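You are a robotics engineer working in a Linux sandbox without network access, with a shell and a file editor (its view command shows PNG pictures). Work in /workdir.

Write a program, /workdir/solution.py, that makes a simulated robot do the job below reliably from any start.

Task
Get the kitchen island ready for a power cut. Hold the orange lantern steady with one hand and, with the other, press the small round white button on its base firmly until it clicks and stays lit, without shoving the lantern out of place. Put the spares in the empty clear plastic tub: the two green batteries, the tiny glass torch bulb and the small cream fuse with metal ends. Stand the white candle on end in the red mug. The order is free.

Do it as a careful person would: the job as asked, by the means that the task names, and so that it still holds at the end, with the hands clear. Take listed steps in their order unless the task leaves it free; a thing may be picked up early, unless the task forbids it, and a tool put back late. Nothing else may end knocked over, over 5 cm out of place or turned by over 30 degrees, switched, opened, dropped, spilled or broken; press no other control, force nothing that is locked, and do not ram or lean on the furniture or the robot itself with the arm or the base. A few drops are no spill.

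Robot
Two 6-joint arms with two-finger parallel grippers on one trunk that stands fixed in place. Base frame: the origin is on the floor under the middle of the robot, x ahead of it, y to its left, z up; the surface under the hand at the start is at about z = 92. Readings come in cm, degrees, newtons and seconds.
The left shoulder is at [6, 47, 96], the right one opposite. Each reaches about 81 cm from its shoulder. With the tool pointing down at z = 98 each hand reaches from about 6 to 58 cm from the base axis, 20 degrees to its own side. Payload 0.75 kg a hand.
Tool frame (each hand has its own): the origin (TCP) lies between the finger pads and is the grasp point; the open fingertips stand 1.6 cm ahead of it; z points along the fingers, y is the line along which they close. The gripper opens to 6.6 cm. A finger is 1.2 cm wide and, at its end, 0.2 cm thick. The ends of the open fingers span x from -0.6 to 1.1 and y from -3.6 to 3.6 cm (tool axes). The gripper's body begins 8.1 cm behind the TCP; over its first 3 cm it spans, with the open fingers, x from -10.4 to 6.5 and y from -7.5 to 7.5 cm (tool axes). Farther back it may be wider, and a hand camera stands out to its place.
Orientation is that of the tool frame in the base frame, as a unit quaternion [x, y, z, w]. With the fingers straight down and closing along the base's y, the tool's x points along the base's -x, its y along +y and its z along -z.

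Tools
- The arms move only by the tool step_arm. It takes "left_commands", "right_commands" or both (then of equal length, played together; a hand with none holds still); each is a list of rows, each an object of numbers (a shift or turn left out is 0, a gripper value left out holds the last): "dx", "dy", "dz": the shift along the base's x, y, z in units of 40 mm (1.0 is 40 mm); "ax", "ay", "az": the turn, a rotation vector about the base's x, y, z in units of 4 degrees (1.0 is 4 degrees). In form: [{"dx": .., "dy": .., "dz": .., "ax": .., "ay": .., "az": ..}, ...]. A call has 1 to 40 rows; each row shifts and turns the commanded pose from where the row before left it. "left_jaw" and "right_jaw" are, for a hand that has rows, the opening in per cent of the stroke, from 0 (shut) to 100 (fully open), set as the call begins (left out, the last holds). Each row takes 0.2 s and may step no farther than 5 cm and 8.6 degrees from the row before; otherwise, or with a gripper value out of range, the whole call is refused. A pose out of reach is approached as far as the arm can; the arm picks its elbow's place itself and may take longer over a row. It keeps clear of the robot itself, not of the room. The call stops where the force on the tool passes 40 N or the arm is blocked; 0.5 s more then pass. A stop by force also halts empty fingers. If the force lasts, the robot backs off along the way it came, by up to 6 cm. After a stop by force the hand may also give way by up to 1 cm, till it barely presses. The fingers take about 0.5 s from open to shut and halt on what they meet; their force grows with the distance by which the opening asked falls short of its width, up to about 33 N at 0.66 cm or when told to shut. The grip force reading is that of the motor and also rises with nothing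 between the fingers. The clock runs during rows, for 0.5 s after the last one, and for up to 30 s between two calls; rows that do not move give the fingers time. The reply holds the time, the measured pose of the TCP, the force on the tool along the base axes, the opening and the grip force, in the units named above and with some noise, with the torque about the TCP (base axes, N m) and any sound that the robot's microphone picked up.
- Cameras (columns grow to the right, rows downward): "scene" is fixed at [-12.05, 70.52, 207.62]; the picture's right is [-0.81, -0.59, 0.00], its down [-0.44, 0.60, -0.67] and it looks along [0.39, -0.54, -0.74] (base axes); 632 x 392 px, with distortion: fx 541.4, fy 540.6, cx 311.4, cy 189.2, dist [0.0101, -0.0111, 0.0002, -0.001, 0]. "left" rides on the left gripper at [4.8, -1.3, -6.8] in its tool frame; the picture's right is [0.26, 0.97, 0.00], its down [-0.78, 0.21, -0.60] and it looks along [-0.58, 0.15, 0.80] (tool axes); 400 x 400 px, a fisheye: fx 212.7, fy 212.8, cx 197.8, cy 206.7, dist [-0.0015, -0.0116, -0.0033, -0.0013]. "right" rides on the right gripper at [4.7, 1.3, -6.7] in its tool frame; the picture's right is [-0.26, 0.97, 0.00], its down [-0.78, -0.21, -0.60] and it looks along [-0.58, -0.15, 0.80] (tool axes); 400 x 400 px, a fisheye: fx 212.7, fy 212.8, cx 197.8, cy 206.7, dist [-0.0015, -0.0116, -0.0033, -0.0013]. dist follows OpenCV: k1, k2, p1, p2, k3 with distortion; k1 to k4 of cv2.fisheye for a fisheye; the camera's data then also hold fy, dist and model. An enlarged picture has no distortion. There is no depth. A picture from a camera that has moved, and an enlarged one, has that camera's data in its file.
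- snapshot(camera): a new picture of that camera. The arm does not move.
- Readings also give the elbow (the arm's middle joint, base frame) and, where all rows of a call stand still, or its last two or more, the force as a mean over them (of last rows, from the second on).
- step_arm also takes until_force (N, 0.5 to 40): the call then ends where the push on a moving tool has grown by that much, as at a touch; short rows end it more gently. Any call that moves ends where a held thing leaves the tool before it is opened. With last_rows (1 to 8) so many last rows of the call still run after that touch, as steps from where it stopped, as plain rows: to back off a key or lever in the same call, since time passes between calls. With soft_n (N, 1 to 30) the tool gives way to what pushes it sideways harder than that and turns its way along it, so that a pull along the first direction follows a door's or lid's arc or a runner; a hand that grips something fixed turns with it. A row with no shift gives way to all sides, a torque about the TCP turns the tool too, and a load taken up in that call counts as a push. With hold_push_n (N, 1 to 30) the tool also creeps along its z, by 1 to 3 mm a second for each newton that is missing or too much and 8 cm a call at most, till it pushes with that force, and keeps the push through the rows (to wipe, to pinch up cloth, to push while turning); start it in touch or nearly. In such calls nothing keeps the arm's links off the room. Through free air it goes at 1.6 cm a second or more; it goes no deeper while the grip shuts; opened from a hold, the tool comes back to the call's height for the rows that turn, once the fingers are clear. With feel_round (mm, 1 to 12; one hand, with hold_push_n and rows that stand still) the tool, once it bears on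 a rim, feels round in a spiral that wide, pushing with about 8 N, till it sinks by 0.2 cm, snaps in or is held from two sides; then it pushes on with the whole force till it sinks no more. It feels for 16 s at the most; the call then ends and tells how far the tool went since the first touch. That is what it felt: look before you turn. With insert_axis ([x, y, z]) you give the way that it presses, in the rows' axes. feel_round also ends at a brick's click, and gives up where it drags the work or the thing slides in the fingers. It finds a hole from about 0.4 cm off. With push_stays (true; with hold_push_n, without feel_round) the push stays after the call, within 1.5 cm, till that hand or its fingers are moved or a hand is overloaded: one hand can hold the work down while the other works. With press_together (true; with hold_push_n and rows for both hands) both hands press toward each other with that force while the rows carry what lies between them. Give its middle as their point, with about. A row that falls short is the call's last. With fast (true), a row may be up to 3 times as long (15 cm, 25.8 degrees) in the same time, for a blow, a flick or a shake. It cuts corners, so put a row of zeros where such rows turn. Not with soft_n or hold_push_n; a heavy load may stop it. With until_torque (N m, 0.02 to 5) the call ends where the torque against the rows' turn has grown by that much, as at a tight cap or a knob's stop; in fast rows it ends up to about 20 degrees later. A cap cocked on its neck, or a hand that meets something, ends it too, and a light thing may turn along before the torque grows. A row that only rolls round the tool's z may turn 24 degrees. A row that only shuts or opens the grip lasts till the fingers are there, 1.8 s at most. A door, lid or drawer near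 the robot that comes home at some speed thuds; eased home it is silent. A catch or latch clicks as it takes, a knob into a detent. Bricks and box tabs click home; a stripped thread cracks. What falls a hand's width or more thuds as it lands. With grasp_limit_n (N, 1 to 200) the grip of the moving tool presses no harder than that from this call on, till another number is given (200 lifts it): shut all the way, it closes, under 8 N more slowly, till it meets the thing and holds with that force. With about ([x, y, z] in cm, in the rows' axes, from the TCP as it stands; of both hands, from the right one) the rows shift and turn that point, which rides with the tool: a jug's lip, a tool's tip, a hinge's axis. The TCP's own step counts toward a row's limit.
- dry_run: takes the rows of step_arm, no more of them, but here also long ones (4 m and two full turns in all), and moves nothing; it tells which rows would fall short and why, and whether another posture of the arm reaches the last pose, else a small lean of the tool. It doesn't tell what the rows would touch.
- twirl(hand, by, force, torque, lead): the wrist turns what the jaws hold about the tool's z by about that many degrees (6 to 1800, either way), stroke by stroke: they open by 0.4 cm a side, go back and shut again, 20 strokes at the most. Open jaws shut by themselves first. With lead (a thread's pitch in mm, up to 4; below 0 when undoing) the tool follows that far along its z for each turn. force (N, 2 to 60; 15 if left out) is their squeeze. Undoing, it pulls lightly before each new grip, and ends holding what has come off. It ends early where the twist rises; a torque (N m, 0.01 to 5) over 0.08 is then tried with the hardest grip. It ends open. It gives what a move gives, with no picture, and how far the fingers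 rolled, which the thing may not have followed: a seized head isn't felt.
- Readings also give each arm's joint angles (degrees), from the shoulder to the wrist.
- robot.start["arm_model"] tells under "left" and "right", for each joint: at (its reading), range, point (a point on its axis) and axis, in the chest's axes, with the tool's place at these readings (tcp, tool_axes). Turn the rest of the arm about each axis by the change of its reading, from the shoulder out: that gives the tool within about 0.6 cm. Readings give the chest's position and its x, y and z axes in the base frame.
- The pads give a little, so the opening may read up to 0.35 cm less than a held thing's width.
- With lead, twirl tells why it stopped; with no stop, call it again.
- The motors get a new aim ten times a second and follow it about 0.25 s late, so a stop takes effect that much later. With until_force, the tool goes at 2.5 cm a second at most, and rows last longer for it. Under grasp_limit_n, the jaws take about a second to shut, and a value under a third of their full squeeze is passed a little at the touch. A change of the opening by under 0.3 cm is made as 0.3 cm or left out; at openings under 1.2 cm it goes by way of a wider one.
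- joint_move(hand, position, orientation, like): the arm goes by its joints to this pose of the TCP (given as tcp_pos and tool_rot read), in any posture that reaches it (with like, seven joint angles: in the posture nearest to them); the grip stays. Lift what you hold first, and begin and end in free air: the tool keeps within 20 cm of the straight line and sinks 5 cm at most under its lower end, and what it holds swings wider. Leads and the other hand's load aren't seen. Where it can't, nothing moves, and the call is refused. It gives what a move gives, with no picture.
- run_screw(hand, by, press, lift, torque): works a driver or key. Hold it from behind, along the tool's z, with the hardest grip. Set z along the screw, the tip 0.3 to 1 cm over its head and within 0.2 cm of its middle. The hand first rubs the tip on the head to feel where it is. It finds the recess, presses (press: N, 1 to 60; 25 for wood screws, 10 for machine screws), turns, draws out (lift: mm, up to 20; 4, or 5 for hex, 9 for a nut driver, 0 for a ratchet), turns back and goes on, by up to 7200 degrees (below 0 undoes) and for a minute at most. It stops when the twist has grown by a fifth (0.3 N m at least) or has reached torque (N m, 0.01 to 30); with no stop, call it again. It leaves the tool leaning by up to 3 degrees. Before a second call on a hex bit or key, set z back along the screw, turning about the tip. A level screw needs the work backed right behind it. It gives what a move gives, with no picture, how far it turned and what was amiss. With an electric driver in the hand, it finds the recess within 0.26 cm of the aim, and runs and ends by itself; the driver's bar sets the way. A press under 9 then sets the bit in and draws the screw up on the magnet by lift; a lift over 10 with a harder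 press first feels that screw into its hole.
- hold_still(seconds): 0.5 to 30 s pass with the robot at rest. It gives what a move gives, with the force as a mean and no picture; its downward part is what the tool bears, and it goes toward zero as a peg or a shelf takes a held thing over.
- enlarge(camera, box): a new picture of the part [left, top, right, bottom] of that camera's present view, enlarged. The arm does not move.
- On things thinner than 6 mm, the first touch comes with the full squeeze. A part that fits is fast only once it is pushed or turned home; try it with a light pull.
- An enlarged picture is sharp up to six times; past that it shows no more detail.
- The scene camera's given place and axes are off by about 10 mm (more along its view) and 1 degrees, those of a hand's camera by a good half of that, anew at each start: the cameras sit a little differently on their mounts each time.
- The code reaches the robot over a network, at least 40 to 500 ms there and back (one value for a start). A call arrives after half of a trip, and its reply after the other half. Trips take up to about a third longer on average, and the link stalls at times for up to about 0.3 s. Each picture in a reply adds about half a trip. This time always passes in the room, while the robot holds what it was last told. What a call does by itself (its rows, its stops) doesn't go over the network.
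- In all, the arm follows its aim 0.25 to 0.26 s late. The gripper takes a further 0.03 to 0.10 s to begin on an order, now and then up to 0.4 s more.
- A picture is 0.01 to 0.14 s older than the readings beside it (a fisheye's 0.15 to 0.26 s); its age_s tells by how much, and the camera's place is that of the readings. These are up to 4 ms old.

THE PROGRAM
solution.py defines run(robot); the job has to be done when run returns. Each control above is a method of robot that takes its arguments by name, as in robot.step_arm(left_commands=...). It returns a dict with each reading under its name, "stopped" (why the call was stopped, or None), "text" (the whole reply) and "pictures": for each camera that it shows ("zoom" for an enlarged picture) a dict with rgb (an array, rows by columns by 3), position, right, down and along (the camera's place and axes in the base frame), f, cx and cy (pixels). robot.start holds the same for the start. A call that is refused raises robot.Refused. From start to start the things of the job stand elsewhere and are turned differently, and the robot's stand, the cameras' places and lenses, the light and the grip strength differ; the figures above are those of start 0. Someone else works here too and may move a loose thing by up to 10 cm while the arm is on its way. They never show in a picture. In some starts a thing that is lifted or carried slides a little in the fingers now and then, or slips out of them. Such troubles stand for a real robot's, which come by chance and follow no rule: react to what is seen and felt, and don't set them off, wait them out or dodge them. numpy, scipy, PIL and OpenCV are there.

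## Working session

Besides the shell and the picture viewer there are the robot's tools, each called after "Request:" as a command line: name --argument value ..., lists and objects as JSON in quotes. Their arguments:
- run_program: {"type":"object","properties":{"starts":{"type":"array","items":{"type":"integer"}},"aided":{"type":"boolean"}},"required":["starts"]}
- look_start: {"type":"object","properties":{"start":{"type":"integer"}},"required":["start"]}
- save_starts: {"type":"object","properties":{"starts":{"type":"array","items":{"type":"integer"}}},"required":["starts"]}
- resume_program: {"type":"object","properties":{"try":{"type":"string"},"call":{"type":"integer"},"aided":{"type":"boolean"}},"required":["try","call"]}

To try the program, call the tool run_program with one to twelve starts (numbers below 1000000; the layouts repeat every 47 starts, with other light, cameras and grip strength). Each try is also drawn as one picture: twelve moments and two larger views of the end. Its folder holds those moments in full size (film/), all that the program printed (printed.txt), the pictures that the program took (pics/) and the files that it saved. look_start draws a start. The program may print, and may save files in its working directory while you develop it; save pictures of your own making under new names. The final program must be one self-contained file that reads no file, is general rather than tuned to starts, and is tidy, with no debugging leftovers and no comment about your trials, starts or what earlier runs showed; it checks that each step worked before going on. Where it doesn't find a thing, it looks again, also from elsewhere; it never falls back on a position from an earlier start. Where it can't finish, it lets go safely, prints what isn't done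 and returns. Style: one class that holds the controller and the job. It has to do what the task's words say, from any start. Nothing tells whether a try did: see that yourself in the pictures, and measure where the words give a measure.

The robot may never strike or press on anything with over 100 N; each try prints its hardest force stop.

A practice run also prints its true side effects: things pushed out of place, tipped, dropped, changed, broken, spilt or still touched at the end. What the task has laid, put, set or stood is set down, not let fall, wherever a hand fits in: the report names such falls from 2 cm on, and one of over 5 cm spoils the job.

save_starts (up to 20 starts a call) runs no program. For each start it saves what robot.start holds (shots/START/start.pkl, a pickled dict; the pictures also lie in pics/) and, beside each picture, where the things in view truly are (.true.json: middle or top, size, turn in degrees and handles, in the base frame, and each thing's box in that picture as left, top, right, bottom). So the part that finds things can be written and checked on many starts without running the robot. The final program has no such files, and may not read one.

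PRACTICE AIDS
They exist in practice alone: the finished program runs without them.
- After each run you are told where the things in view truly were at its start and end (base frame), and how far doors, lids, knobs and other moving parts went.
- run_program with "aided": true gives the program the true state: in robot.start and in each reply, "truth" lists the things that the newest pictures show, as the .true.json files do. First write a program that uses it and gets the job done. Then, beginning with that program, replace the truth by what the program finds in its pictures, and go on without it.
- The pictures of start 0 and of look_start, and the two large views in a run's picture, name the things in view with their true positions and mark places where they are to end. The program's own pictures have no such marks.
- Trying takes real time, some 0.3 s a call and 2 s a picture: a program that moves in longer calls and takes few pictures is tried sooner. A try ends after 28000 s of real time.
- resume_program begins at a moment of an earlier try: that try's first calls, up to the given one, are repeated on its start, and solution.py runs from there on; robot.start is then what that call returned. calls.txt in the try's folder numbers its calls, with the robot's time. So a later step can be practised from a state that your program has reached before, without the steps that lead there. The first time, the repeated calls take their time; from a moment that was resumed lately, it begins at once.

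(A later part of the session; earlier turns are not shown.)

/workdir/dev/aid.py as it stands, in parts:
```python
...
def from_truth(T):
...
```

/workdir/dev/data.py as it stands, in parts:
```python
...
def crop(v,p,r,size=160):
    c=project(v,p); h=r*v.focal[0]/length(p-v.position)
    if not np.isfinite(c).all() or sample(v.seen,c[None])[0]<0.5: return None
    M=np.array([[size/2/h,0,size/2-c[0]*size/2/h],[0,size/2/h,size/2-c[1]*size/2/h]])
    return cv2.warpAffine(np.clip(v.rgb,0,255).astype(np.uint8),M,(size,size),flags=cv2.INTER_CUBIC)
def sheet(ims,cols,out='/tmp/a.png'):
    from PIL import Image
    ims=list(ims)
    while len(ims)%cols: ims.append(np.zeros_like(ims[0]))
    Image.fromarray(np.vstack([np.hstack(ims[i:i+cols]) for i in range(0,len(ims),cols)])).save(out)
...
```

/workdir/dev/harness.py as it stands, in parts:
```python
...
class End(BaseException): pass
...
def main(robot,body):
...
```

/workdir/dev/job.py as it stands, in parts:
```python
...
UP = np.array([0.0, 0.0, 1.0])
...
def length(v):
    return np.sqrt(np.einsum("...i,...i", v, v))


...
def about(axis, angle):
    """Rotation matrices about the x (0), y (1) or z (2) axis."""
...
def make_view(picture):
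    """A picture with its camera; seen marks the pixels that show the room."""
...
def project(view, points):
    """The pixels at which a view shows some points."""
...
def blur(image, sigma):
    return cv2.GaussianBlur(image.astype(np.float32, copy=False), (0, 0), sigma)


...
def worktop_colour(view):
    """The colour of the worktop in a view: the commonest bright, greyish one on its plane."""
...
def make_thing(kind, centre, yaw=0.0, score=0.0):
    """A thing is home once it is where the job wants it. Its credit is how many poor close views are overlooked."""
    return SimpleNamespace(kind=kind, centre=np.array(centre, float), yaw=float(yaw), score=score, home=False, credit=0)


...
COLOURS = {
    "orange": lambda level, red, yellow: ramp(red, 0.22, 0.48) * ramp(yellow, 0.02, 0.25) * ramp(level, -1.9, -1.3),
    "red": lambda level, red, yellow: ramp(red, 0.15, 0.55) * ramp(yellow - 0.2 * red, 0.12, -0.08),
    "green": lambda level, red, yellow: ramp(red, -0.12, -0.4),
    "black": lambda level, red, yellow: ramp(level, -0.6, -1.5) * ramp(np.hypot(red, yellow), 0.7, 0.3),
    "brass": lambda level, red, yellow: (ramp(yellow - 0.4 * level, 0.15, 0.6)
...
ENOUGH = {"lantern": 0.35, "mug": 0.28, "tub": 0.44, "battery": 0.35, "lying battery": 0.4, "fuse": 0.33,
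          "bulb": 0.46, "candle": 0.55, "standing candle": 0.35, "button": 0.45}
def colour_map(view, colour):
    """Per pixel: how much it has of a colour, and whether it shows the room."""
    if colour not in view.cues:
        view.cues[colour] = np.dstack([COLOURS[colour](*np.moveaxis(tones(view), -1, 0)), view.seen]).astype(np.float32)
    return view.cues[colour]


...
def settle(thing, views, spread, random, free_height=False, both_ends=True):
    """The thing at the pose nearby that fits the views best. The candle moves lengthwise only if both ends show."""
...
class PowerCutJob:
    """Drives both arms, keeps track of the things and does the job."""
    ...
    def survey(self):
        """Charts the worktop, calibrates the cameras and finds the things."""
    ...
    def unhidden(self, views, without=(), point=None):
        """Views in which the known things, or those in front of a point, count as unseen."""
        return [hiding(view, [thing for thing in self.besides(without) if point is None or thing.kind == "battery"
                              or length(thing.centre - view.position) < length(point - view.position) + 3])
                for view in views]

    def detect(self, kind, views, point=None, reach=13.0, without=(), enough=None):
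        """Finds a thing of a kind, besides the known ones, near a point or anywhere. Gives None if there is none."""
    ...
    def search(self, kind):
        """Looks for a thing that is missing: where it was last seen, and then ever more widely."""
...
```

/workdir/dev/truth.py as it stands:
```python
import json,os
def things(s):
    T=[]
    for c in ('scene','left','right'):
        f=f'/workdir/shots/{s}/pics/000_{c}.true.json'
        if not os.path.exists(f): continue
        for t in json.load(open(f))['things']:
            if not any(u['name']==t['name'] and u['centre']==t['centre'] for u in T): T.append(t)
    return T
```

View /tmp/a.png

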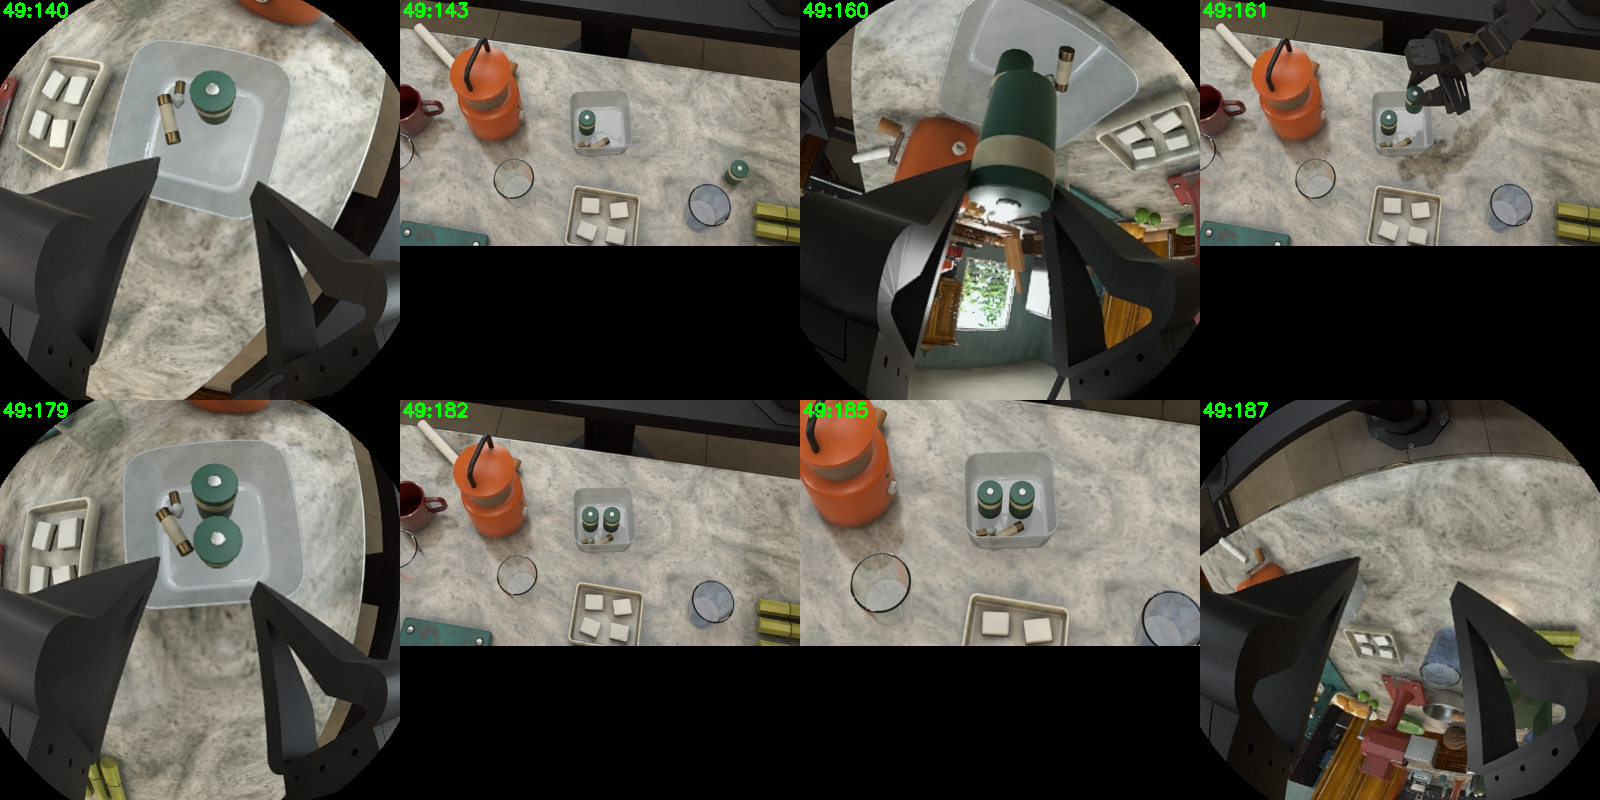

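```bash
cd /workdir; cat src/20_views.py | sed -n 1,110p; cat runs/058_start20049/pics/185_zoom.json; ls dev; sed -n 1,60p dev/harness.py
```

```text
# ------------------------------------------------------- cameras and chart

def make_view(picture):
    """A picture with its camera; seen marks the pixels that show the room."""
    rgb = picture["rgb"]
    return SimpleNamespace(
        rgb=rgb, seen=np.ones(rgb.shape[:2], np.uint8), cues={}, white=None,
        position=np.array(picture["position"], float),
        axes=Rotation.from_matrix(np.stack([picture[a] for a in ("right", "down", "along")], 1)).as_matrix(),
        focal=np.array([picture["f"], picture.get("fy", picture["f"])]),
        centre=np.array([picture["cx"], picture["cy"]]),
        model=picture.get("model"), dist=picture.get("dist"))


def posed(view, position, axes):
    """The view with its camera at another pose."""
    return SimpleNamespace(**{**vars(view), "position": position, "axes": axes})


def moved(view, change):
    """The view with its camera shifted and turned."""
    return posed(view, view.position + change[:3], turn(change[3:]) @ view.axes)


def project(view, points):
    """The pixels at which a view shows some points."""
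    x, y, z = np.moveaxis((points - view.position) @ view.axes, -1, 0)
    k = view.dist
    if view.model == "fisheye":
        off = np.hypot(x, y) + 1e-9
        angle = np.minimum(np.arctan2(off, z), 1.5)
        a2 = angle ** 2
        scale = angle * (1 + a2 * (k[0] + a2 * (k[1] + a2 * (k[2] + a2 * k[3])))) / off
        x, y = x * scale, y * scale
    else:
        x, y = x / np.maximum(z, 0.1), y / np.maximum(z, 0.1)
        if view.model == "radial":
            r2 = np.minimum(x * x + y * y, 2)
            scale = 1 + r2 * (k[0] + r2 * (k[1] + r2 * k[4]))
            x, y = (x * scale + 2 * k[2] * x * y + k[3] * (r2 + 2 * x * x),
                    y * scale + k[2] * (r2 + 2 * y * y) + 2 * k[3] * x * y)
    return view.centre + view.focal * np.stack([x, y], axis=-1)


def sample(image, pixels):
    """An image's values at some pixels; zero outside it."""
    count = pixels.size // 2
    grid = np.resize(np.clip(pixels, -9, 9999).astype(np.float32), (count // 256 + 1, 256, 2))
    values = cv2.remap(image.astype(np.float32, copy=False), grid, None, cv2.INTER_LINEAR)
    return values.reshape((-1,) + image.shape[2:])[:count].reshape(pixels.shape[:-1] + image.shape[2:])


def blur(image, sigma):
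    return cv2.GaussianBlur(image.astype(np.float32, copy=False), (0, 0), sigma)


def masked_blur(image, mask, sigma):
    return blur(image * mask, sigma) / (blur(mask, sigma) + 1e-3)


def grow(mask, radius):
    """A mask widened by some pixels, or narrowed if the radius is negative."""
    kernel = cv2.getStructuringElement(cv2.MORPH_ELLIPSE, (2 * abs(radius) + 1,) * 2)
    return (cv2.dilate if radius > 0 else cv2.erode)(mask.astype(np.uint8), kernel)


def paint(canvas, pixels, value):
    """Fills the convex outline of some pixels."""
    hull = cv2.convexHull(np.round(np.clip(pixels, -3000, 3000) * 16).astype(np.int32))
    cv2.fillConvexPoly(canvas, hull, value, cv2.LINE_8, 4)


def finger_outline(side, opening):
    """Points along the edges of one finger, in the tool frame."""
    back = np.linspace(0, 7.5, 16)
    spread = np.minimum(TIP_HALF_WIDTH + 0.36 * back, 2.9)
    middle = TIP[0] * (1 - back / 7.5)
    faces = (0.05 * back, np.minimum(0.15 + 0.43 * back, 2.7))
    return np.vstack([np.stack([middle + edge * spread, side * (opening / 2 + face), TIP[2] - back], 1)
                      for edge in (-1, 1) for face in faces])


def plane_grid(low, shape, height=0.0, cell=CELL):
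    x, y = np.meshgrid(*(low[i] + cell * np.arange(shape[i]) for i in (0, 1)), indexing="ij")
    return np.stack([x, y, np.full_like(x, TOP + height)], axis=-1)


def footprint(view, slope=2.2):
    """The window of the chart that a view shows well, its points, pixels and valid cells."""
    coarse = plane_grid(CHART_LOW, np.array(CHART_SHAPE) // 12, cell=12 * CELL)

    def shown(points):
        pixels, ray = project(view, points), points - view.position
        return pixels, (sample(view.seen, pixels) > 0.99) & (length(ray[..., :2]) < -slope * ray[..., 2])

    cells = 12 * np.argwhere(shown(coarse)[1])
    if len(cells) < 8:
        return None
    low, high = np.maximum(cells.min(0) - 12, 0), np.minimum(cells.max(0) + 12, CHART_SHAPE)
    points = plane_grid(CHART_LOW + CELL * low, high - low)
    return (slice(low[0], high[0]), slice(low[1], high[1])), points, *shown(points)


def worktop_colour(view):
    """The colour of the worktop in a view: the commonest bright, greyish one on its plane."""
    points = plane_grid(WORK_LOW, (WORK_HIGH - WORK_LOW).astype(int) * 2, cell=0.5)
    pixels = project(view, points)
    colours = sample(view.rgb, pixels)[sample(view.seen, pixels) > 0.99]
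{"position": [93.94, 6.61, 196.49], "right": [-0.1663, 0.9861, 0.0], "down": [0.8411, 0.1419, -0.5219], "along": [-0.5146, -0.0868, -0.853], "f": 1250.3, "cx": 266.7, "cy": -61.9, "age_s": 0.037}__pycache__
aid.py
aims.py
ba0.py
ba1.py
base.py
batt_dump.py
batt_err.py
batt_eval.py
batt_eval2.py
build.sh
calls.py
data.py
edges.pkl
edit.py
empty_eval.py
evalfind.py
evalfind2.py
exp_crank.py
exp_dot.py
exp_lantern1.py
exp_latch.py
exp_pairs.py
exp_swing.py
exp_turned.py
exp_upend.py
exp_yaw.py
feas.py
feas2.py
feas3.py
feas4.py
feas5.py
feas6.py
final_v1.py
final_v2.py
full.py
gapeval.py
glow.py
grip.py
harness.py
held.py
held_est.py
held_eval.py
heldshow.py
inside.py
inside_eval.py
inside_eval2.py
inside_eval3.py
inside_eval4.py
inside_eval5.py
job.py
job_sum.py
job_v2.py
job_v2a.py
jq.py
lan.py
lant.py
lant_dump.py
lant_eval.py
lantern_only.py
lastpics.py
litshow.py
m.png
montage.py
o.txt
owed.py
pair_eval.py
phantom.py
pics.py
pp.py
press.py
reach.py
reg0.py
rel.py
replay.py
show.sh
showsurvey.py
stiff.py
tab.py
trace_job.py
truth.py
tubs.py
verdict.py
why.py
"""Development only: records every call, and replays records."""
import pickle, sys, time, traceback, contextlib, numpy as np
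np.set_printoptions(suppress=True,linewidth=200,precision=2)
class Recorder:
    def __init__(s,robot): s._r=robot; s.start=robot.start; s.Refused=robot.Refused; s.log=[('start',{},robot.start)]; s.t=0
    def __getattr__(s,name):
        if name[0]=='_': raise AttributeError(name)
        def call(**k):
            try: r=getattr(s._r,name)(**k)
            except s.Refused as e: s.log.append((name,k,{'refused':str(e)})); print('   REFUSED',name,e); raise
            s.log.append((name,k,r)); s.t=r.get('time',s.t)
            if r.get('stopped'): print('   STOPPED',len(s.log)-1,r['stopped'])
            for a in r:
                if 'sound' in a or 'hear' in a: print('   SOUND',len(s.log)-1,a,r[a])
            return r
        return call
class End(BaseException): pass
class Replay:
    class Refused(Exception): pass
    def __init__(s,run,stop=None): s.log=pickle.load(open(run+'/log.pkl','rb')); s.start=s.log[0][2]; s.n=0; s.stop=stop or len(s.log)
    def __getattr__(s,name):
        if name[0]=='_': raise AttributeError(name)
        def call(**k):
            s.n+=1
            if s.n>=min(s.stop,len(s.log)): raise End('end')
            n,kk,r=s.log[s.n]
            if n!=name: raise End(f'diverged at {s.n}: {name} vs {n}')
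            if 'refused' in r: raise s.Refused(r['refused'])
            return r
        return call
def main(robot,body):
    rec=Recorder(robot); t0=time.time()
    with open('log.txt','w',buffering=1) as f, contextlib.redirect_stdout(f):
        try: body(rec)
        except End as e: print('ABORTED',e); err='aborted'
        except Exception: traceback.print_exc(file=f); err=traceback.format_exc()[-300:]
        else: err=''
        print('real time',round(time.time()-t0),'cpu',round(time.process_time()))
    pickle.dump(rec.log,open('log.pkl','wb'))
    if err: print(err)
```

```bash
cd /workdir; sed -n 110,150p src/20_views.py; cat > /tmp/t1.py <<'E'
import sys,json,glob,numpy as np,cv2
sys.path.insert(0,'/workdir/dev')
import job as J
np.set_printoptions(suppress=True,precision=2,linewidth=200)
def load(run,n):
    f=glob.glob(f'/workdir/runs/{run}/pics/{n:03d}_*.png')[0]
    p=json.load(open(f[:-4]+'.json')); p['rgb']=cv2.imread(f)[...,::-1].copy()
    v=J.make_view(p); v.white=J.worktop_colour(v); return v
rnd=np.random.default_rng(0); ims=[]
for n in (4,5,6,7,8,9,56,73,107,143,182,185):
    v=load('058_start20049',n)
    px=J.project(v,np.array([53.2,3.9,95.]))
    if not (40<px[0]<590 and 40<px[1]<350): continue
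    t=J.make_thing('tub',[53.2,3.9,J.TOP],101)
    t=J.settle(J.settle(t,[v],1.5,rnd),[v],0.6,rnd)
    print(n,v.white,t.centre,round(t.yaw),round(t.score,2))
    h=np.clip(J.colour_map(v,'haze')[...,0],0,2.5)*100
    ims.append(np.hstack([v.rgb[...,::-1],cv2.cvtColor(h.astype(np.uint8),cv2.COLOR_GRAY2BGR)]))
cv2.imwrite('/tmp/a.png',np.vstack([ims[0],ims[-2],ims[-1]]))
E
python3 /tmp/t1.py
```

```text
    colours = sample(view.rgb, pixels)[sample(view.seen, pixels) > 0.99]
    if len(colours) < 200:
        colours = view.rgb[view.seen > 0].astype(float)
    level = colours.mean(1)
    grey = np.ptp(colours, axis=1) < 0.33 * level + 1
    if grey.sum() < 50:
        return np.full(3, 170.0)
    return np.median(colours[grey & (level > 0.72 * np.percentile(level[grey], 85))], axis=0)


def tones(view):
    """Per pixel and relative to the worktop: log brightness, log red/green and log green/blue."""
    if "tones" not in view.cues:
        logs = np.log((view.rgb + np.float32(6)) / (view.white + 6).astype(np.float32))
        view.cues["tones"] = np.stack([np.log(np.exp(logs).mean(2)), logs[..., 0] - logs[..., 1],
                                       logs[..., 1] - logs[..., 2]], axis=-1)
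    return view.cues["tones"]


def grain(view):
    """The worktop's grain as seen from above: window, points, pixels, pattern and valid cells."""
    found = footprint(view)
    if found is None:
        return None
    window, points, pixels, valid = found
    tone = sample(tones(view), pixels)
    soft = blur(tone, 1.5)
    valid = grow(valid & (soft[..., 0] > -0.85) & (length(soft[..., 1:]) < 0.17), -2).astype(np.float32)
    detail = masked_blur(tone[..., 0], valid, 1.2) - masked_blur(tone[..., 0], valid, 5)
    strength = np.sqrt(masked_blur(detail ** 2, valid, 12) + 5e-5)
    return window, points, pixels, np.clip(detail / strength, -2, 2) * valid, valid


def match_grain(chart, view, search, half):
    """Finds patches of a view in the chart. Gives where they seem to lie, where they do, and their number."""
    found = grain(view)
    if found is None:
        return np.zeros((0, 3)), np.zeros((0, 3)), 0
    window, points, _, pattern, valid = found
    padded = cv2.copyMakeBorder(chart, *[search + half] * 4, cv2.BORDER_CONSTANT, value=0)
    usable = cv2.blur(valid * (chart[window] != 0), (2 * half,) * 2, borderType=cv2.BORDER_CONSTANT) > 0.65
5 [157.33 153.94 144.48] [53.76  5.76 92.  ] 98 0.21
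56 [161.62 156.97 146.84] [53.86  4.95 92.  ] 101 0.34
73 [167.12 162.78 152.06] [52.61  5.35 92.  ] 99 0.34
107 [167.22 162.94 152.28] [53.78  5.61 92.  ] 99 0.3
143 [167.08 162.72 152.06] [53.71  5.63 92.  ] 98 0.29
182 [166.69 162.37 151.78] [53.75  5.67 92.  ] 98 0.31
185 [168.62 164.62 154.23] [53.76  5.63 92.  ] 99 0.28
```

View /tmp/a.png

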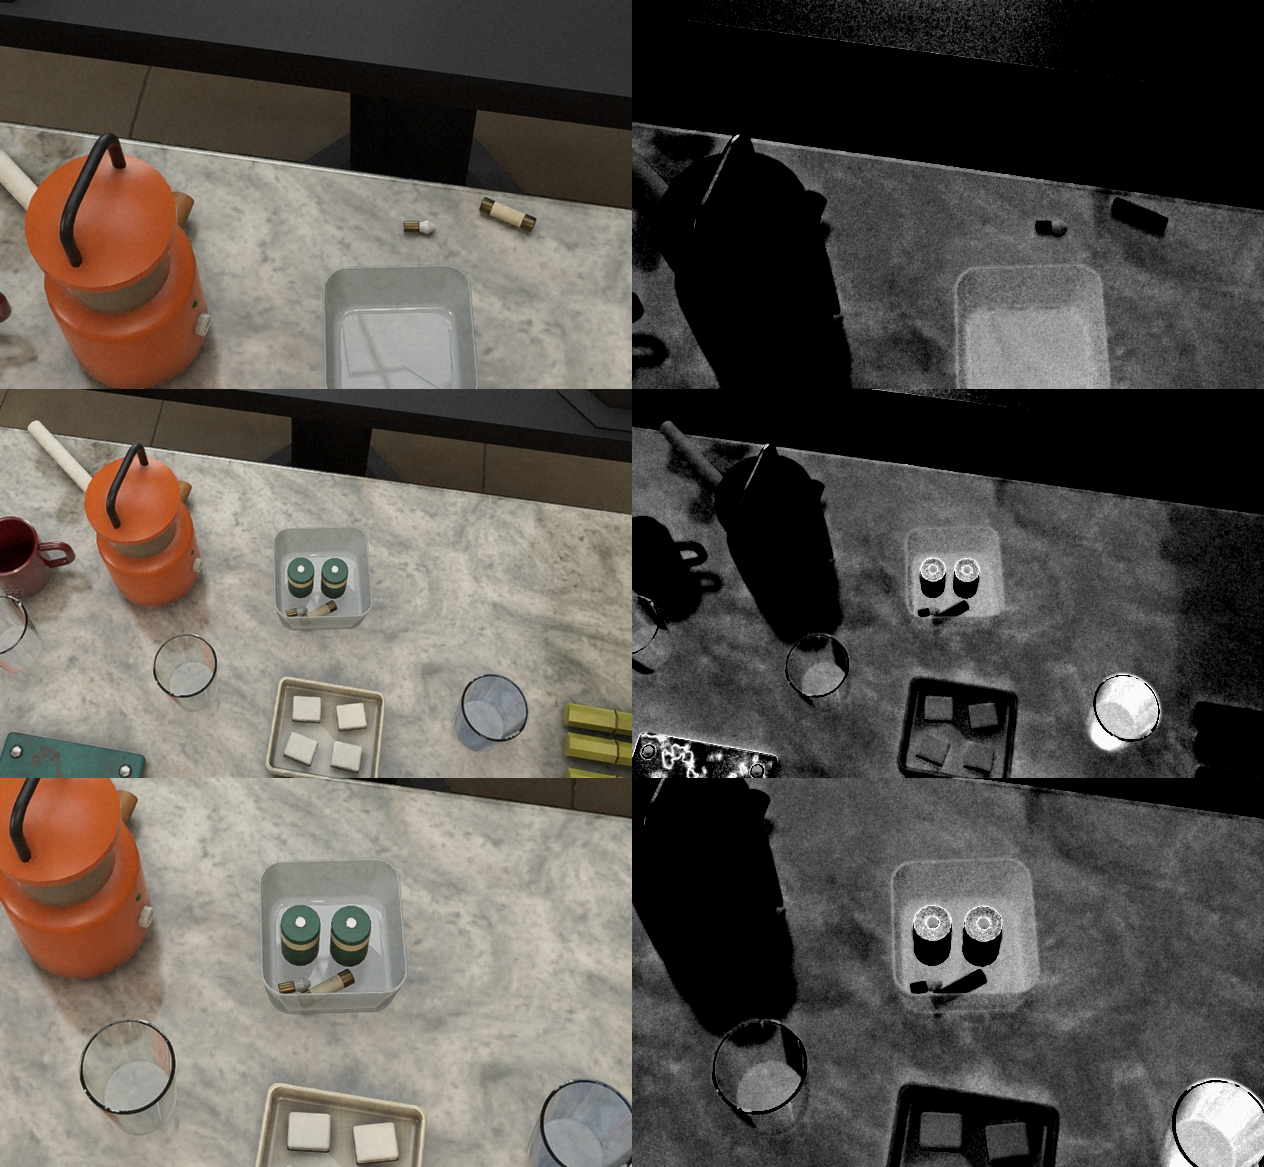

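```bash
cd /workdir; python3 - <<'E'
import glob,re,numpy as np
per={}
for f in sorted(glob.glob('runs/0[45]*/log.txt')):
    s=[float(m.group(1)) for m in re.finditer(r'confirm tub\S+ -> tub\S+ ([\d.]+)',open(f).read())]
    if s: per[f.split('/')[1]]=s
allv=np.concatenate(list(per.values()))
print(len(per),len(allv),np.percentile(allv,[0,1,5,25,50,75,100]))
for k,v in sorted(per.items(),key=lambda kv:min(kv[1]))[:12]: print(k,v)
E
ls runs | wc -l; ls runs/*/log.pkl | wc -l; ls runs/*/survey.pkl | wc -l; ls shots | wc -l; du -sh runs shots; df -h /workdir | tail -1; sed -n 1,60p dev/empty_eval.py; sed -n 1,50p dev/evalfind2.py
```

```text
48 353 [0.36   0.3852 0.47   0.6    0.69   0.76   0.98  ]
041_start325 [0.61, 0.38, 0.5, 0.67, 0.36, 0.4, 0.6, 0.44]
041_start329 [0.6, 0.39, 0.66, 0.38, 0.74, 0.4, 0.61, 0.38]
049_start340 [0.72, 0.42, 0.51, 0.56, 0.56, 0.5, 0.62, 0.4]
056_start20041 [0.56, 0.41, 0.57, 0.47, 0.52, 0.64, 0.65, 0.58]
057_start21169 [0.73, 0.51, 0.67, 0.61, 0.64, 0.47, 0.78, 0.44, 0.49]
049_start349 [0.93, 0.73, 0.98, 0.77, 0.45, 0.67, 0.78, 0.71]
057_start20041 [0.61, 0.45, 0.54, 0.47, 0.64, 0.53, 0.61, 0.46, 0.47]
056_start20036 [0.65, 0.46, 0.59, 0.57, 0.72, 0.48, 0.58, 0.58, 0.7, 0.48]
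049_start345 [0.54, 0.5, 0.56, 0.47, 0.64, 0.63, 0.53, 0.54]
049_start344 [0.65, 0.48, 0.5, 0.55, 0.55, 0.5, 0.56, 0.48]
041_start322 [0.75, 0.56, 0.72, 0.5, 0.71, 0.53, 0.67, 0.55]
041_start330 [0.63, 0.56, 0.84, 0.53, 0.61, 0.51, 0.69, 0.54]
293
222
217
34
25G	runs
86M	shots
/dev/vda        252G   27G   55G  34% /
import sys,glob,pickle; sys.path.insert(0,'/workdir/dev')
import job
from job import *
ENOUGH['standing candle']=0
for f in sorted(glob.glob('/workdir/runs/*/emptymug.pkl')):
    out=[]
    for c in pickle.load(open(f,'rb')):
        s=PowerCutJob.__new__(PowerCutJob); s.things=c['things']; s.edge=c['edge']; s.random=np.random.default_rng(0)
        mug=s.known('mug'); t=s.known('candle')
        x=s.detect('standing candle',c['views'],mug.centre,reach=2.8,without=[mug])
        out.append(round(x.score,2) if x else 0)
    print(f.split('/')[-2],out)
import sys,time; sys.path.insert(0,'/workdir/dev')
from data import *
import job
import os
if os.environ.get("V"): LOOKS=job.LOOKS; LOOKS["battery"]=LOOKS["battery"][:1]+[("white",0.5,(0,0,5.9),(0,0,6.1),0.45)]
kinds=sys.argv[1].split(','); mode=sys.argv[2]; part=int(sys.argv[3]) if len(sys.argv)>3 else None
seen=set()
for n,(s,D,T) in enumerate(load('runs/*/survey.pkl')):
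    if part is not None and n%2!=part: continue
    for v in D['views']: v.cues={}
    views={'all':D['views'],'scene':D['views'][:1],'hand':D['views'][1:]}[mode]
    J=PowerCutJob.__new__(PowerCutJob); J.edge=D['edge']; J.random=np.random.default_rng(0); out=''
    keep=dict(job.ENOUGH)
    for k in kinds:
        order=['lantern','mug','battery','tub','candle','fuse','bulb']
        before=[settle(t,views,0.7,J.random) for t in T if t.kind in order[:order.index(k)]]
        J.things=before
        trues=[settle(t,J.unhidden(views),0.7,J.random) for t in T if t.kind==k]
        J.things=before+trues
        job.ENOUGH[k]=0
        f=J.detect(k,views)
        job.ENOUGH.update(keep)
        out+=f' {k[:3]} '+'/'.join(f'{t.score:.2f}' for t in trues)+(f' false {f.score:.2f}@{f.centre[0]-J.edge:.0f},{f.centre[1]:.0f}' if f else ' false -')
    print(f'{s:3d} L{s%47:2d}',out,flush=True)
```

```bash
cd /workdir; cat dev/trace_job.py | cut -c1-220; cat dev/data.py; ls runs/058_start20046 
```

```text
"""Development only: a job that logs what it does, beside the truth where there is one."""
import sys,time,pickle; sys.path.insert(0,'/workdir/dev')
import job
from job import *
import harness, aid
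def name(x):
    if isinstance(x,SimpleNamespace): return getattr(x,'kind',None) or getattr(x,'name','*')
    return x if isinstance(x,(str,int,float)) else '.'
def brief(t): return f'{t.kind}({t.centre[0]:.1f},{t.centre[1]:.1f},{t.centre[2]-TOP:.1f},{t.yaw:.0f})'
class Traced(PowerCutJob):
    depth=0; truth=[]; raw=[]
    def say(s,*a): print(f'{len(s.robot.log)-1:4d} {s.robot.t:6.0f}s'+' '*s.depth,*a)
    def call(s,control,**k):
        if s.robot.t>1500: raise harness.End('time cap')
        r=super().call(control,**k)
        if r.get('truth') and r.get('pictures'): s.raw=r['truth']; s.truth=aid.from_truth(r['truth'])
        return r
    def force(s,arm): return np.array(s.reply.get(arm.name+'_mean force',s.reply[arm.name+'_ft_force']))
    def true(s,thing):
        T=[t for t in s.truth if t.kind==thing.kind.split()[-1]]
        if not T: return '-'
        t=min(T,key=lambda t:length(t.centre-thing.centre)); d=thing.centre-t.centre
        return f'err({d[0]:.1f},{d[1]:.1f},{wrap(thing.yaw-t.yaw):.0f}) z{t.z-TOP:.1f} t{t.tilt}'
    def confirm(s,thing,views,**k):
        b=brief(thing)
        try: super().confirm(thing,views,**k)
        finally: s.say('confirm',b,'->',brief(thing),f'{s.score:.2f}','reg' if getattr(views[0],'points',None) is not None else 'UNREG',s.true(thing))
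    def take_stock(s,views):
        super().take_stock(views); s.truth=aid.from_truth(s.robot.start.get('truth',[]))
        s.say('stock',len(views),'views; edge',s.edge,'scene',s.scene_error)
        for t in s.things: s.say('  ',brief(t),f'{t.score:.2f}',s.true(t))
        for v in views: v.cues={}
        pickle.dump(dict(views=views,edge=s.edge,things=s.things),open('survey.pkl','wb'))
    def set_jaw(s,arm,opening,*a):
        w=super().set_jaw(arm,opening,*a); p,R=s.pose(arm); s.say('jaw',arm.name,opening,'->',w,'F',s.reply[arm.name+'_finger_force'],'tip',p+R@TIP-TOP*UP,'z',R[:,2],'q',s.joints(arm).round(0)); return w
    def detect(s,kind,*a,**k):
        t=super().detect(kind,*a,**k)
        if s.depth>2 or s.robot.t>70: s.say('detect',kind,t and (brief(t),round(t.score,2),s.true(t)))
        return t
    def plan_place(s,arm,thing,grasp,target,**k):
        p=super().plan_place(arm,thing,grasp,target,**k)
        s.say('plan',arm.name,len(grasp.cost),'grasps ->',name(target),p and f'{p.cost:.1f} at {p.origin-TOP*UP} z {p.tool[:,2]} roll {p.grasp.tool[2,1]:.2f}'); return p
    def lower(s,arm,tcp,*a,**k):
        h=super().lower(arm,tcp,*a,**k); s.say('lowered',s.pose(arm)[0]-tcp,'width',s.width(arm)); return h
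def wrapped(m):
    f=getattr(Traced,m)
    def g(s,*a,**k):
        s.say(m,*[name(x) for x in a]); s.depth+=1
        try: return f(s,*a,**k)
        finally: s.depth-=1
    setattr(Traced,m,g)
for m in 'inspect deliver pick put take take_handle release find_wick check_delivery unload recover stroke light_lantern restore_lantern press hold'.split():
    if hasattr(Traced,m): wrapped(m)
_settle=job.settle
def settle(*a,**k):
    t=_settle(*a,**k)
    if sys._getframe(1).f_code.co_name=='confirm': Traced.score=t.score
    return t
job.settle=settle
_w=job.wick_contrast
def wick(*a): c=_w(*a); print('      wick',round(float(c),3)); return c
job.wick_contrast=wick
def after(m,text):
    f=getattr(Traced,m)
    def g(s,*a,**k):
        r=f(s,*a,**k); t=text(s,r,*a)
        if t: s.say(m,t)
        return r
    setattr(Traced,m,g)
def lantern_truth(s):
    if 'truth' not in s.robot.start: return ''
    s.call('snapshot',camera='scene')
    return str([(t['centre'],t.get('yaw'),t.get('tilt')) for t in s.raw if 'wind-up' in t['name']]+[t['now'] for t in s.raw if 'switch' in t['name']])
after('pressing_pose',lambda s,r,L:brief(L)+' -> '+brief(r))
after('plan_press',lambda s,r,L,*a:None if a else r and f'{r.presser.name} {r.cost:.1f} push {heading(L.yaw+90)@r.tool} q {r.posture.round(0)} hold z {r.grasp.tool[:,2]} q {r.grasp.way[0].round(0)}' or 'none')
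after('plan_stroke',lambda s,r,arm,L,sh,*a:not a and r and f'{arm.name} {r.last}/{len(sh.yaws)-1} lift {sh.lift} cost {r.cost:.1f} y_z {r.grasp.tool[2,1]:.2f}')
after('find_button',lambda s,r,arm,L,tool:f'{(r[0]+touch_points(tool,r[1])-on(L,BUTTON))@about(2,L.yaw)} '+lantern_truth(s))
after('let_go_of_handle',lambda s,r,arm:lantern_truth(s))
after('bear',lambda s,r,arm,f,q:f'{f} moved {s.pose(arm)[0]-s.pose(arm,q)[0]} F {s.force(arm)} '+lantern_truth(s))
_pb=Traced.push_button
def push_button(s,arm,tcp,inward):
    R=about(2,bearing(inward)-90)
    def shift_aim(a,aim):
        r=PowerCutJob.shift_aim(s,a,aim); s.say('  push',(s.pose(a)[0]-tcp)@R,'F',(s.force(a)@R).round(0),'heard',r.get('heard'),lantern_truth(s) if s.clicked or r.get('heard') else ''); return r
    s.shift_aim=shift_aim
    try: _pb(s,arm,tcp,inward)
    finally: del s.shift_aim
Traced.push_button=push_button
_sl=Traced.let_go_of_handle
def let_go_of_handle(s,arm): s.say('before set down',lantern_truth(s),s.width(arm)); _sl(s,arm)
Traced.let_go_of_handle=let_go_of_handle
after('see_lantern',lambda s,r:brief(r)+f' {r.score:.2f} '+s.true(r))
after('take_handle',lambda s,r,*a:'seen '+brief(r)+f' {r.score:.2f} '+lantern_truth(s))
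def report(s,trouble):
    import traceback
    s.say('SETBACK',trouble)
    if not isinstance(trouble,(Setback,s.robot.Refused)): traceback.print_exc(file=sys.stdout)
Traced.report=report
after('shows_inside',lambda s,r,t,c,v:f'{brief(t)} {r} '+s.true(t))
after('route',lambda s,r,arm,*a:'NONE' if r is None else len(r)>2 and f'{len(r)} legs')
_cs=job.candle_shift
def candle_shift(*a): c=_cs(*a); print('      candle shift',c.round(1)); return c
job.candle_shift=candle_shift
def margin(L,views):
    F=about(2,L.yaw+np.r_[0,15:166:3,-165:-14:3]); sc=likeness('lantern',views,np.tile(L.centre,(len(F),1)),F,0.35); return f'margin {sc[0]-sc[1:].max():.3f} face {facing_evidence(L,views):.2f}'
after('follow_lantern',lambda s,r,L,views:f'{len(views)} views sure {r} '+brief(L)+f' {L.score:.2f} '+margin(L,views)+' '+s.true(L)+(' reg' if getattr(views[-1],'points',None) is not None else ''))
import sys,pickle,glob,re; sys.path.insert(0,'/workdir/dev')
from job import *
import truth, aid
np.set_printoptions(precision=2,suppress=True,linewidth=200)
def load(pattern='runs/*/survey.pkl'):
    for f in sorted(glob.glob('/workdir/'+pattern)):
        s=int(re.search(r'start(\d+)',f).group(1)); D=pickle.load(open(f,'rb'))
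        yield s,D,aid.from_truth(truth.things(s%47))
def crop(v,p,r,size=160):
    c=project(v,p); h=r*v.focal[0]/length(p-v.position)
    if not np.isfinite(c).all() or sample(v.seen,c[None])[0]<0.5: return None
    M=np.array([[size/2/h,0,size/2-c[0]*size/2/h],[0,size/2/h,size/2-c[1]*size/2/h]])
    return cv2.warpAffine(np.clip(v.rgb,0,255).astype(np.uint8),M,(size,size),flags=cv2.INTER_CUBIC)
def sheet(ims,cols,out='/tmp/a.png'):
    from PIL import Image
    ims=list(ims)
    while len(ims)%cols: ims.append(np.zeros_like(ims[0]))
    Image.fromarray(np.vstack([np.hstack(ims[i:i+cols]) for i in range(0,len(ims),cols)])).save(out)
def draw(v,t,im,parts=None):
    for part in parts or LOOKS[t.kind]:
        eye=(v.position-t.centre)@about(2,t.yaw)
        P,_,sh=silhouette(np.array(part[2],float),np.array(part[3],float),part[4],eye[None],TUB_STRAIGHT*(t.kind=='tub'))
        for p in project(v,on(t,P[0]))[sh[0]>0]: cv2.circle(im,tuple(np.round(np.clip(p,-999,9999)*16).astype(int).tolist()),8,(0,255,255),-1,cv2.LINE_AA,4)
def shown(v,t,p,r,size,parts=None):
    im=np.clip(v.rgb,0,255).astype(np.uint8); draw(v,t,im,parts)
    return crop(SimpleNamespace(**{**vars(v),'rgb':im}),p,r,size)
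calls.txt
film
film.png
pics
printed.txt
solution.py
```

```bash
cd /workdir; cat > dev/tub_eval.py <<'E'
import sys,time,json; sys.path.insert(0,'/workdir/dev')
from data import *
import job
part=int(sys.argv[1]); out={}
for n,f in enumerate(sorted(glob.glob('/workdir/runs/*/survey.pkl'))):
    if n%2!=part: continue
    s=int(re.search(r'start(\d+)',f).group(1))
    if s in out: continue
    D=pickle.load(open(f,'rb')); T=aid.from_truth(truth.things(s%47)); rnd=np.random.default_rng(0)
    t=[t for t in T if t.kind=='tub'][0]
    for v in D['views']: v.cues={}
    out[s]=(f,settle(t,D['views'][:1],0.7,rnd).score,settle(t,D['views'],0.7,rnd).score)
json.dump(out,open(f'/tmp/tub{part}.json','w'))
E
time (python3 dev/tub_eval.py 0 & python3 dev/tub_eval.py 1; wait); python3 - <<'E'
import json,numpy as np
d={**json.load(open('/tmp/tub0.json')),**json.load(open('/tmp/tub1.json'))}
a=np.array([v[1:] for v in d.values()]); print(len(a)); print(np.percentile(a,[0,2,5,10,25,50,75,100],axis=0).round(2).T)
for k,v in sorted(d.items(),key=lambda kv:kv[1][1])[:14]: print(k,v[0].split('/')[-2],round(v[1],2),round(v[2],2))
E
```

```text
Traceback (most recent call last):
  File "/workdir/dev/tub_eval.py", line 10, in <module>
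    t=[t for t in T if t.kind=='tub'][0]
      ~~~~~~~~~~~~~~~~~~~~~~~~~~~~~~~^^^
IndexError: list index out of range
Traceback (most recent call last):
  File "/workdir/dev/tub_eval.py", line 10, in <module>
    t=[t for t in T if t.kind=='tub'][0]
      ~~~~~~~~~~~~~~~~~~~~~~~~~~~~~~~^^^
IndexError: list index out of range

real	0m9.959s
user	0m17.389s
sys	0m1.332s
Traceback (most recent call last):
  File "<stdin>", line 2, in <module>
FileNotFoundError: [Errno 2] No such file or directory: '/tmp/tub0.json'
```

```bash
cd /workdir; cat dev/truth.py; sed -i "s/    t=\[t for t in T if t.kind=='tub'\]\[0\]/    t=next((t for t in T if t.kind=='tub'),None)\n    if t is None: print('no tub',s); continue/" dev/tub_eval.py; time (python3 dev/tub_eval.py 0 & python3 dev/tub_eval.py 1; wait); python3 - <<'E'
import json,numpy as np
d={**json.load(open('/tmp/tub0.json')),**json.load(open('/tmp/tub1.json'))}
a=np.array([v[1:] for v in d.values()]); print(len(a)); print(np.percentile(a,[0,2,5,10,25,50,75,100],axis=0).round(2).T)
for k,v in sorted(d.items(),key=lambda kv:kv[1][1])[:14]: print(k,v[0].split('/')[-2],round(v[1],2),round(v[2],2))
E
```

```text
import json,os
def things(s):
    T=[]
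    for c in ('scene','left','right'):
        f=f'/workdir/shots/{s}/pics/000_{c}.true.json'
        if not os.path.exists(f): continue
        for t in json.load(open(f))['things']:
            if not any(u['name']==t['name'] and u['centre']==t['centre'] for u in T): T.append(t)
    return T
no tub 35
no tub 39
no tub 317
no tub 319
no tub 321
no tub 323
no tub 325
no tub 327
no tub 328
no tub 34
no tub 38
no tub 40
no tub 316
no tub 318
no tub 320
no tub 322
no tub 324
no tub 326
no tub 328
139
[[0.2  0.3  0.33 0.36 0.48 0.64 0.8  0.95]
 [0.5  0.54 0.55 0.57 0.62 0.65 0.69 0.82]]
315 039_start315 0.2 0.66
215 029_start215 0.22 0.6
114 025_start114 0.29 0.66
211 029_start211 0.31 0.62
28 011_start28 0.31 0.62
1001 035_start1001 0.32 0.61
204 028_start204 0.32 0.61
122 025_start122 0.33 0.64
236 030_start236 0.33 0.68
235 030_start235 0.33 0.68
31 022_start31 0.34 0.58
238 030_start238 0.35 0.7
301 037_start301 0.36 0.58
33 015_start33 0.36 0.54
real	0m15.615s
user	0m28.028s
sys	0m1.596s
```

```bash
cd /workdir; cat > /tmp/t2.py <<'E'
import sys,json; sys.path.insert(0,'/workdir/dev')
from data import *
d={**json.load(open('/tmp/tub0.json')),**json.load(open('/tmp/tub1.json'))}
o=sorted(d.items(),key=lambda kv:kv[1][1]); ims=[]; hs=[]
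for k,v in o[:6]+o[70:71]+o[-1:]:
    D=pickle.load(open(v[0],'rb')); t=[t for t in aid.from_truth(truth.things(int(k)%47)) if t.kind=='tub'][0]
    V=D['views'][0]; V.cues={}
    ims.append(crop(V,t.centre+3*UP,13,200))
    h=np.clip(colour_map(V,'haze')[...,:1],0,2.5).repeat(3,2)*100
    hs.append(crop(SimpleNamespace(**{**vars(V),'rgb':h}),t.centre+3*UP,13,200))
    print(k,v[1],V.white)
sheet(ims+hs,8)
E
python3 /tmp/t2.py
```

```text
315 0.20123487858143735 [195.82 191.73 182.49]
215 0.22389535028493654 [195.3  187.83 176.33]
114 0.29321626469042045 [147.66 140.65 129.73]
211 0.30566833297198126 [164.92 157.37 141.02]
28 0.30734561812446365 [179.92 174.82 164.8 ]
1001 0.31861641917872546 [168.84 163.75 150.53]
193 0.6600849829399876 [169.9  161.72 148.49]
191 0.9508559580046207 [180.37 173.34 158.24]
```

View /tmp/a.png

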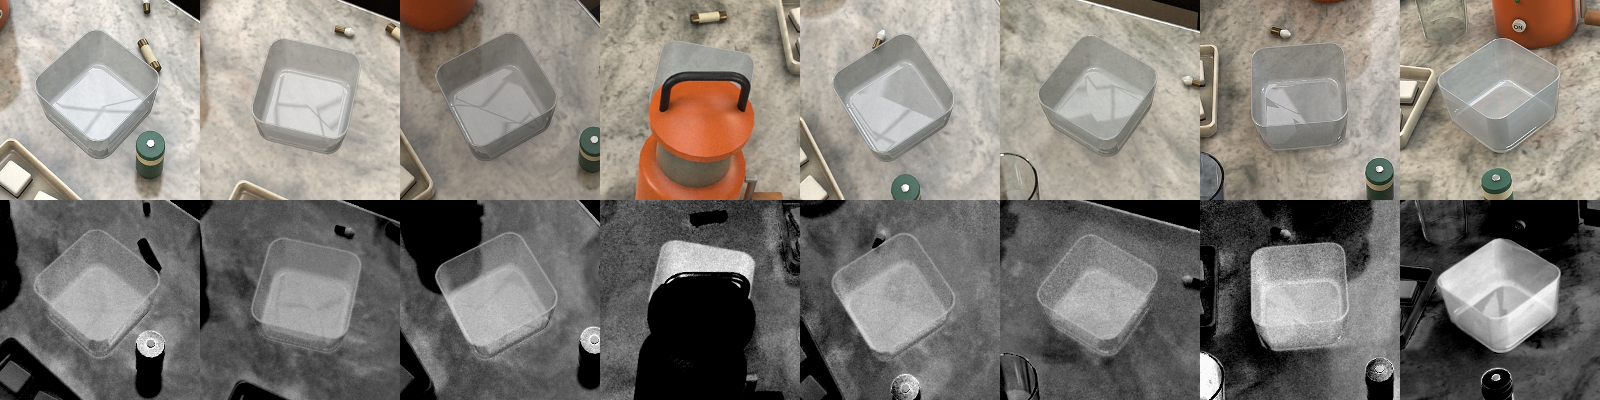

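```bash
cd /workdir; cat > dev/tub_eval2.py <<'E'
import sys,time,json; sys.path.insert(0,'/workdir/dev')
from data import *
import job
part=int(sys.argv[1]); variants=eval(sys.argv[2])
d={**json.load(open('/tmp/tub0.json')),**json.load(open('/tmp/tub1.json'))}
o=sorted(d.items(),key=lambda kv:kv[1][1]); o=o[:20]+o[20::5]
haze=job.COLOURS['haze']; job.ENOUGH['tub']=0.001; res={}
for k,v in o[part::2]:
    D=pickle.load(open(v[0],'rb')); T=aid.from_truth(truth.things(int(k)%47)); t=[t for t in T if t.kind=='tub'][0]
    J=PowerCutJob.__new__(PowerCutJob); J.edge=D['edge']; J.random=rnd=np.random.default_rng(0)
    others=[x for x in D['things'] if x.kind in('lantern','mug','battery')]
    for gain,sig in variants:
        job.COLOURS['haze']=(lambda l,r,y:gain*blur(haze(l,r,y),sig)) if sig else (lambda l,r,y:gain*haze(l,r,y))
        row=[]
        for views in (D['views'][:1],D['views']):
            for w in views: w.cues={}
            J.things=others; U=J.unhidden(views)
            true=settle(t,U,0.7,rnd); mv=0
            for a in range(4):
                st=make_thing('tub',t.centre+about(2,t.yaw+90*a+rnd.normal(0,10))@[rnd.uniform(3.5,7),0,0],t.yaw)
                m=settle(st,U,0.7,rnd)
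                if length(m.centre-st.centre)<2.5 and length(m.centre-t.centre)>1.5: mv=max(mv,m.score)
            J.things=others+[true]; f=J.detect('tub',views)
            row+=[true.score,f.score if f else 0,mv,length(true.centre-t.centre)]
        res.setdefault(str((gain,sig)),{})[k]=row
json.dump(res,open(f'/tmp/tubv{part}.json','w'))
E
cat > /tmp/rep.py <<'E'
import json,numpy as np
np.set_printoptions(precision=2,suppress=True,linewidth=200)
a,b=(json.load(open(f'/tmp/tubv{i}.json')) for i in (0,1))
for v in a:
    d={**a[v],**b[v]}; x=np.array(list(d.values())); print(v,len(x))
    for name,c in (('scene',0),('all',4)):
        print('  ',name,'true',np.sort(x[:,c])[[0,1,2,5,len(x)//2]],'false',np.sort(x[:,c+1])[[len(x)//2,-6,-3,-2,-1]],'moved',np.sort(x[:,c+2])[[len(x)//2,-3,-1]],'err',np.percentile(x[:,c+3],[50,95,100]),'min margin',np.sort(x[:,c]-x[:,c+1])[:3])
E
time (for p in 0 1; do timeout 550 python3 dev/tub_eval2.py $p "[(1,0),(2,0),(2,1),(4,1)]" & done; wait); python3 /tmp/rep.py
```

```text
Traceback (most recent call last):
  File "/workdir/dev/tub_eval2.py", line 11, in <module>
    others=[x for x in D['things'] if x.kind in('lantern','mug','battery')]
                       ~^^^^^^^^^^
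KeyError: 'things'
Traceback (most recent call last):
  File "/workdir/dev/tub_eval2.py", line 11, in <module>
    others=[x for x in D['things'] if x.kind in('lantern','mug','battery')]
                       ~^^^^^^^^^^
KeyError: 'things'

real	1m39.554s
user	1m48.831s
sys	0m0.441s
Traceback (most recent call last):
  File "/tmp/rep.py", line 3, in <module>
    a,b=(json.load(open(f'/tmp/tubv{i}.json')) for i in (0,1))
    ^^^
  File "/tmp/rep.py", line 3, in <genexpr>
    a,b=(json.load(open(f'/tmp/tubv{i}.json')) for i in (0,1))
                   ~~~~^^^^^^^^^^^^^^^^^^^^^^
FileNotFoundError: [Errno 2] No such file or directory: '/tmp/tubv0.json'
```

```bash
cd /workdir; sed -i "s/others=\[x for x in D\['things'\] if x.kind in('lantern','mug','battery')\]/others=[x for x in T if x.kind in('lantern','mug','battery')]/" dev/tub_eval2.py; time (for p in 0 1; do OMP_NUM_THREADS=1 timeout 560 python3 dev/tub_eval2.py $p "[(1,0),(2,1),(4,1)]" & done; wait); python3 /tmp/rep.py
```

```text
(1, 0) 44
   scene true [0.2  0.22 0.29 0.32 0.55] false [0.39 0.5  0.51 0.51 0.59] moved [0.34 0.46 0.77] err [0.64 1.09 1.72] min margin [-0.2  -0.2  -0.19]
   all true [0.58 0.58 0.59 0.6  0.66] false [0.27 0.33 0.36 0.38 0.5 ] moved [0.27 0.33 0.42] err [0.68 1.37 1.6 ] min margin [0.19 0.29 0.29]
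(2, 1) 44
   scene true [0.43 0.44 0.46 0.55 0.7 ] false [0.5  0.58 0.64 0.72 0.8 ] moved [0.45 0.55 0.72] err [0.66 1.43 1.98] min margin [-0.08 -0.07 -0.02]
   all true [0.72 0.72 0.74 0.77 0.81] false [0.37 0.48 0.56 0.56 0.59] moved [0.38 0.46 0.55] err [0.67 1.35 1.64] min margin [0.19 0.21 0.24]
(4, 1) 44
   scene true [0.48 0.63 0.65 0.71 0.85] false [0.65 0.76 0.79 0.85 0.93] moved [0.61 0.78 0.95] err [0.69 1.31 1.88] min margin [-0.14 -0.08 -0.02]
   all true [0.76 0.77 0.77 0.81 0.86] false [0.49 0.58 0.62 0.63 0.65] moved [0.48 0.58 0.65] err [0.62 1.32 1.68] min margin [0.21 0.22 0.24]
real	1m28.554s
user	2m52.207s
sys	0m0.893s
```

```bash
cd /workdir; cp dev/job.py dev/job_v3a.py; cat > solution.py <<'E'
import sys,shutil; sys.path.insert(0,'/workdir/dev')
import trace_job, harness
class T(trace_job.Traced):
    def call(s,control,**k):
        if s.robot.t>340: raise harness.End('time cap')
        return super().call(control,**k)
def run(robot):
    shutil.copy('/workdir/dev/job.py','job.py')
    harness.main(robot, lambda r: T(r).run())
E
```

```text
(no output)
```

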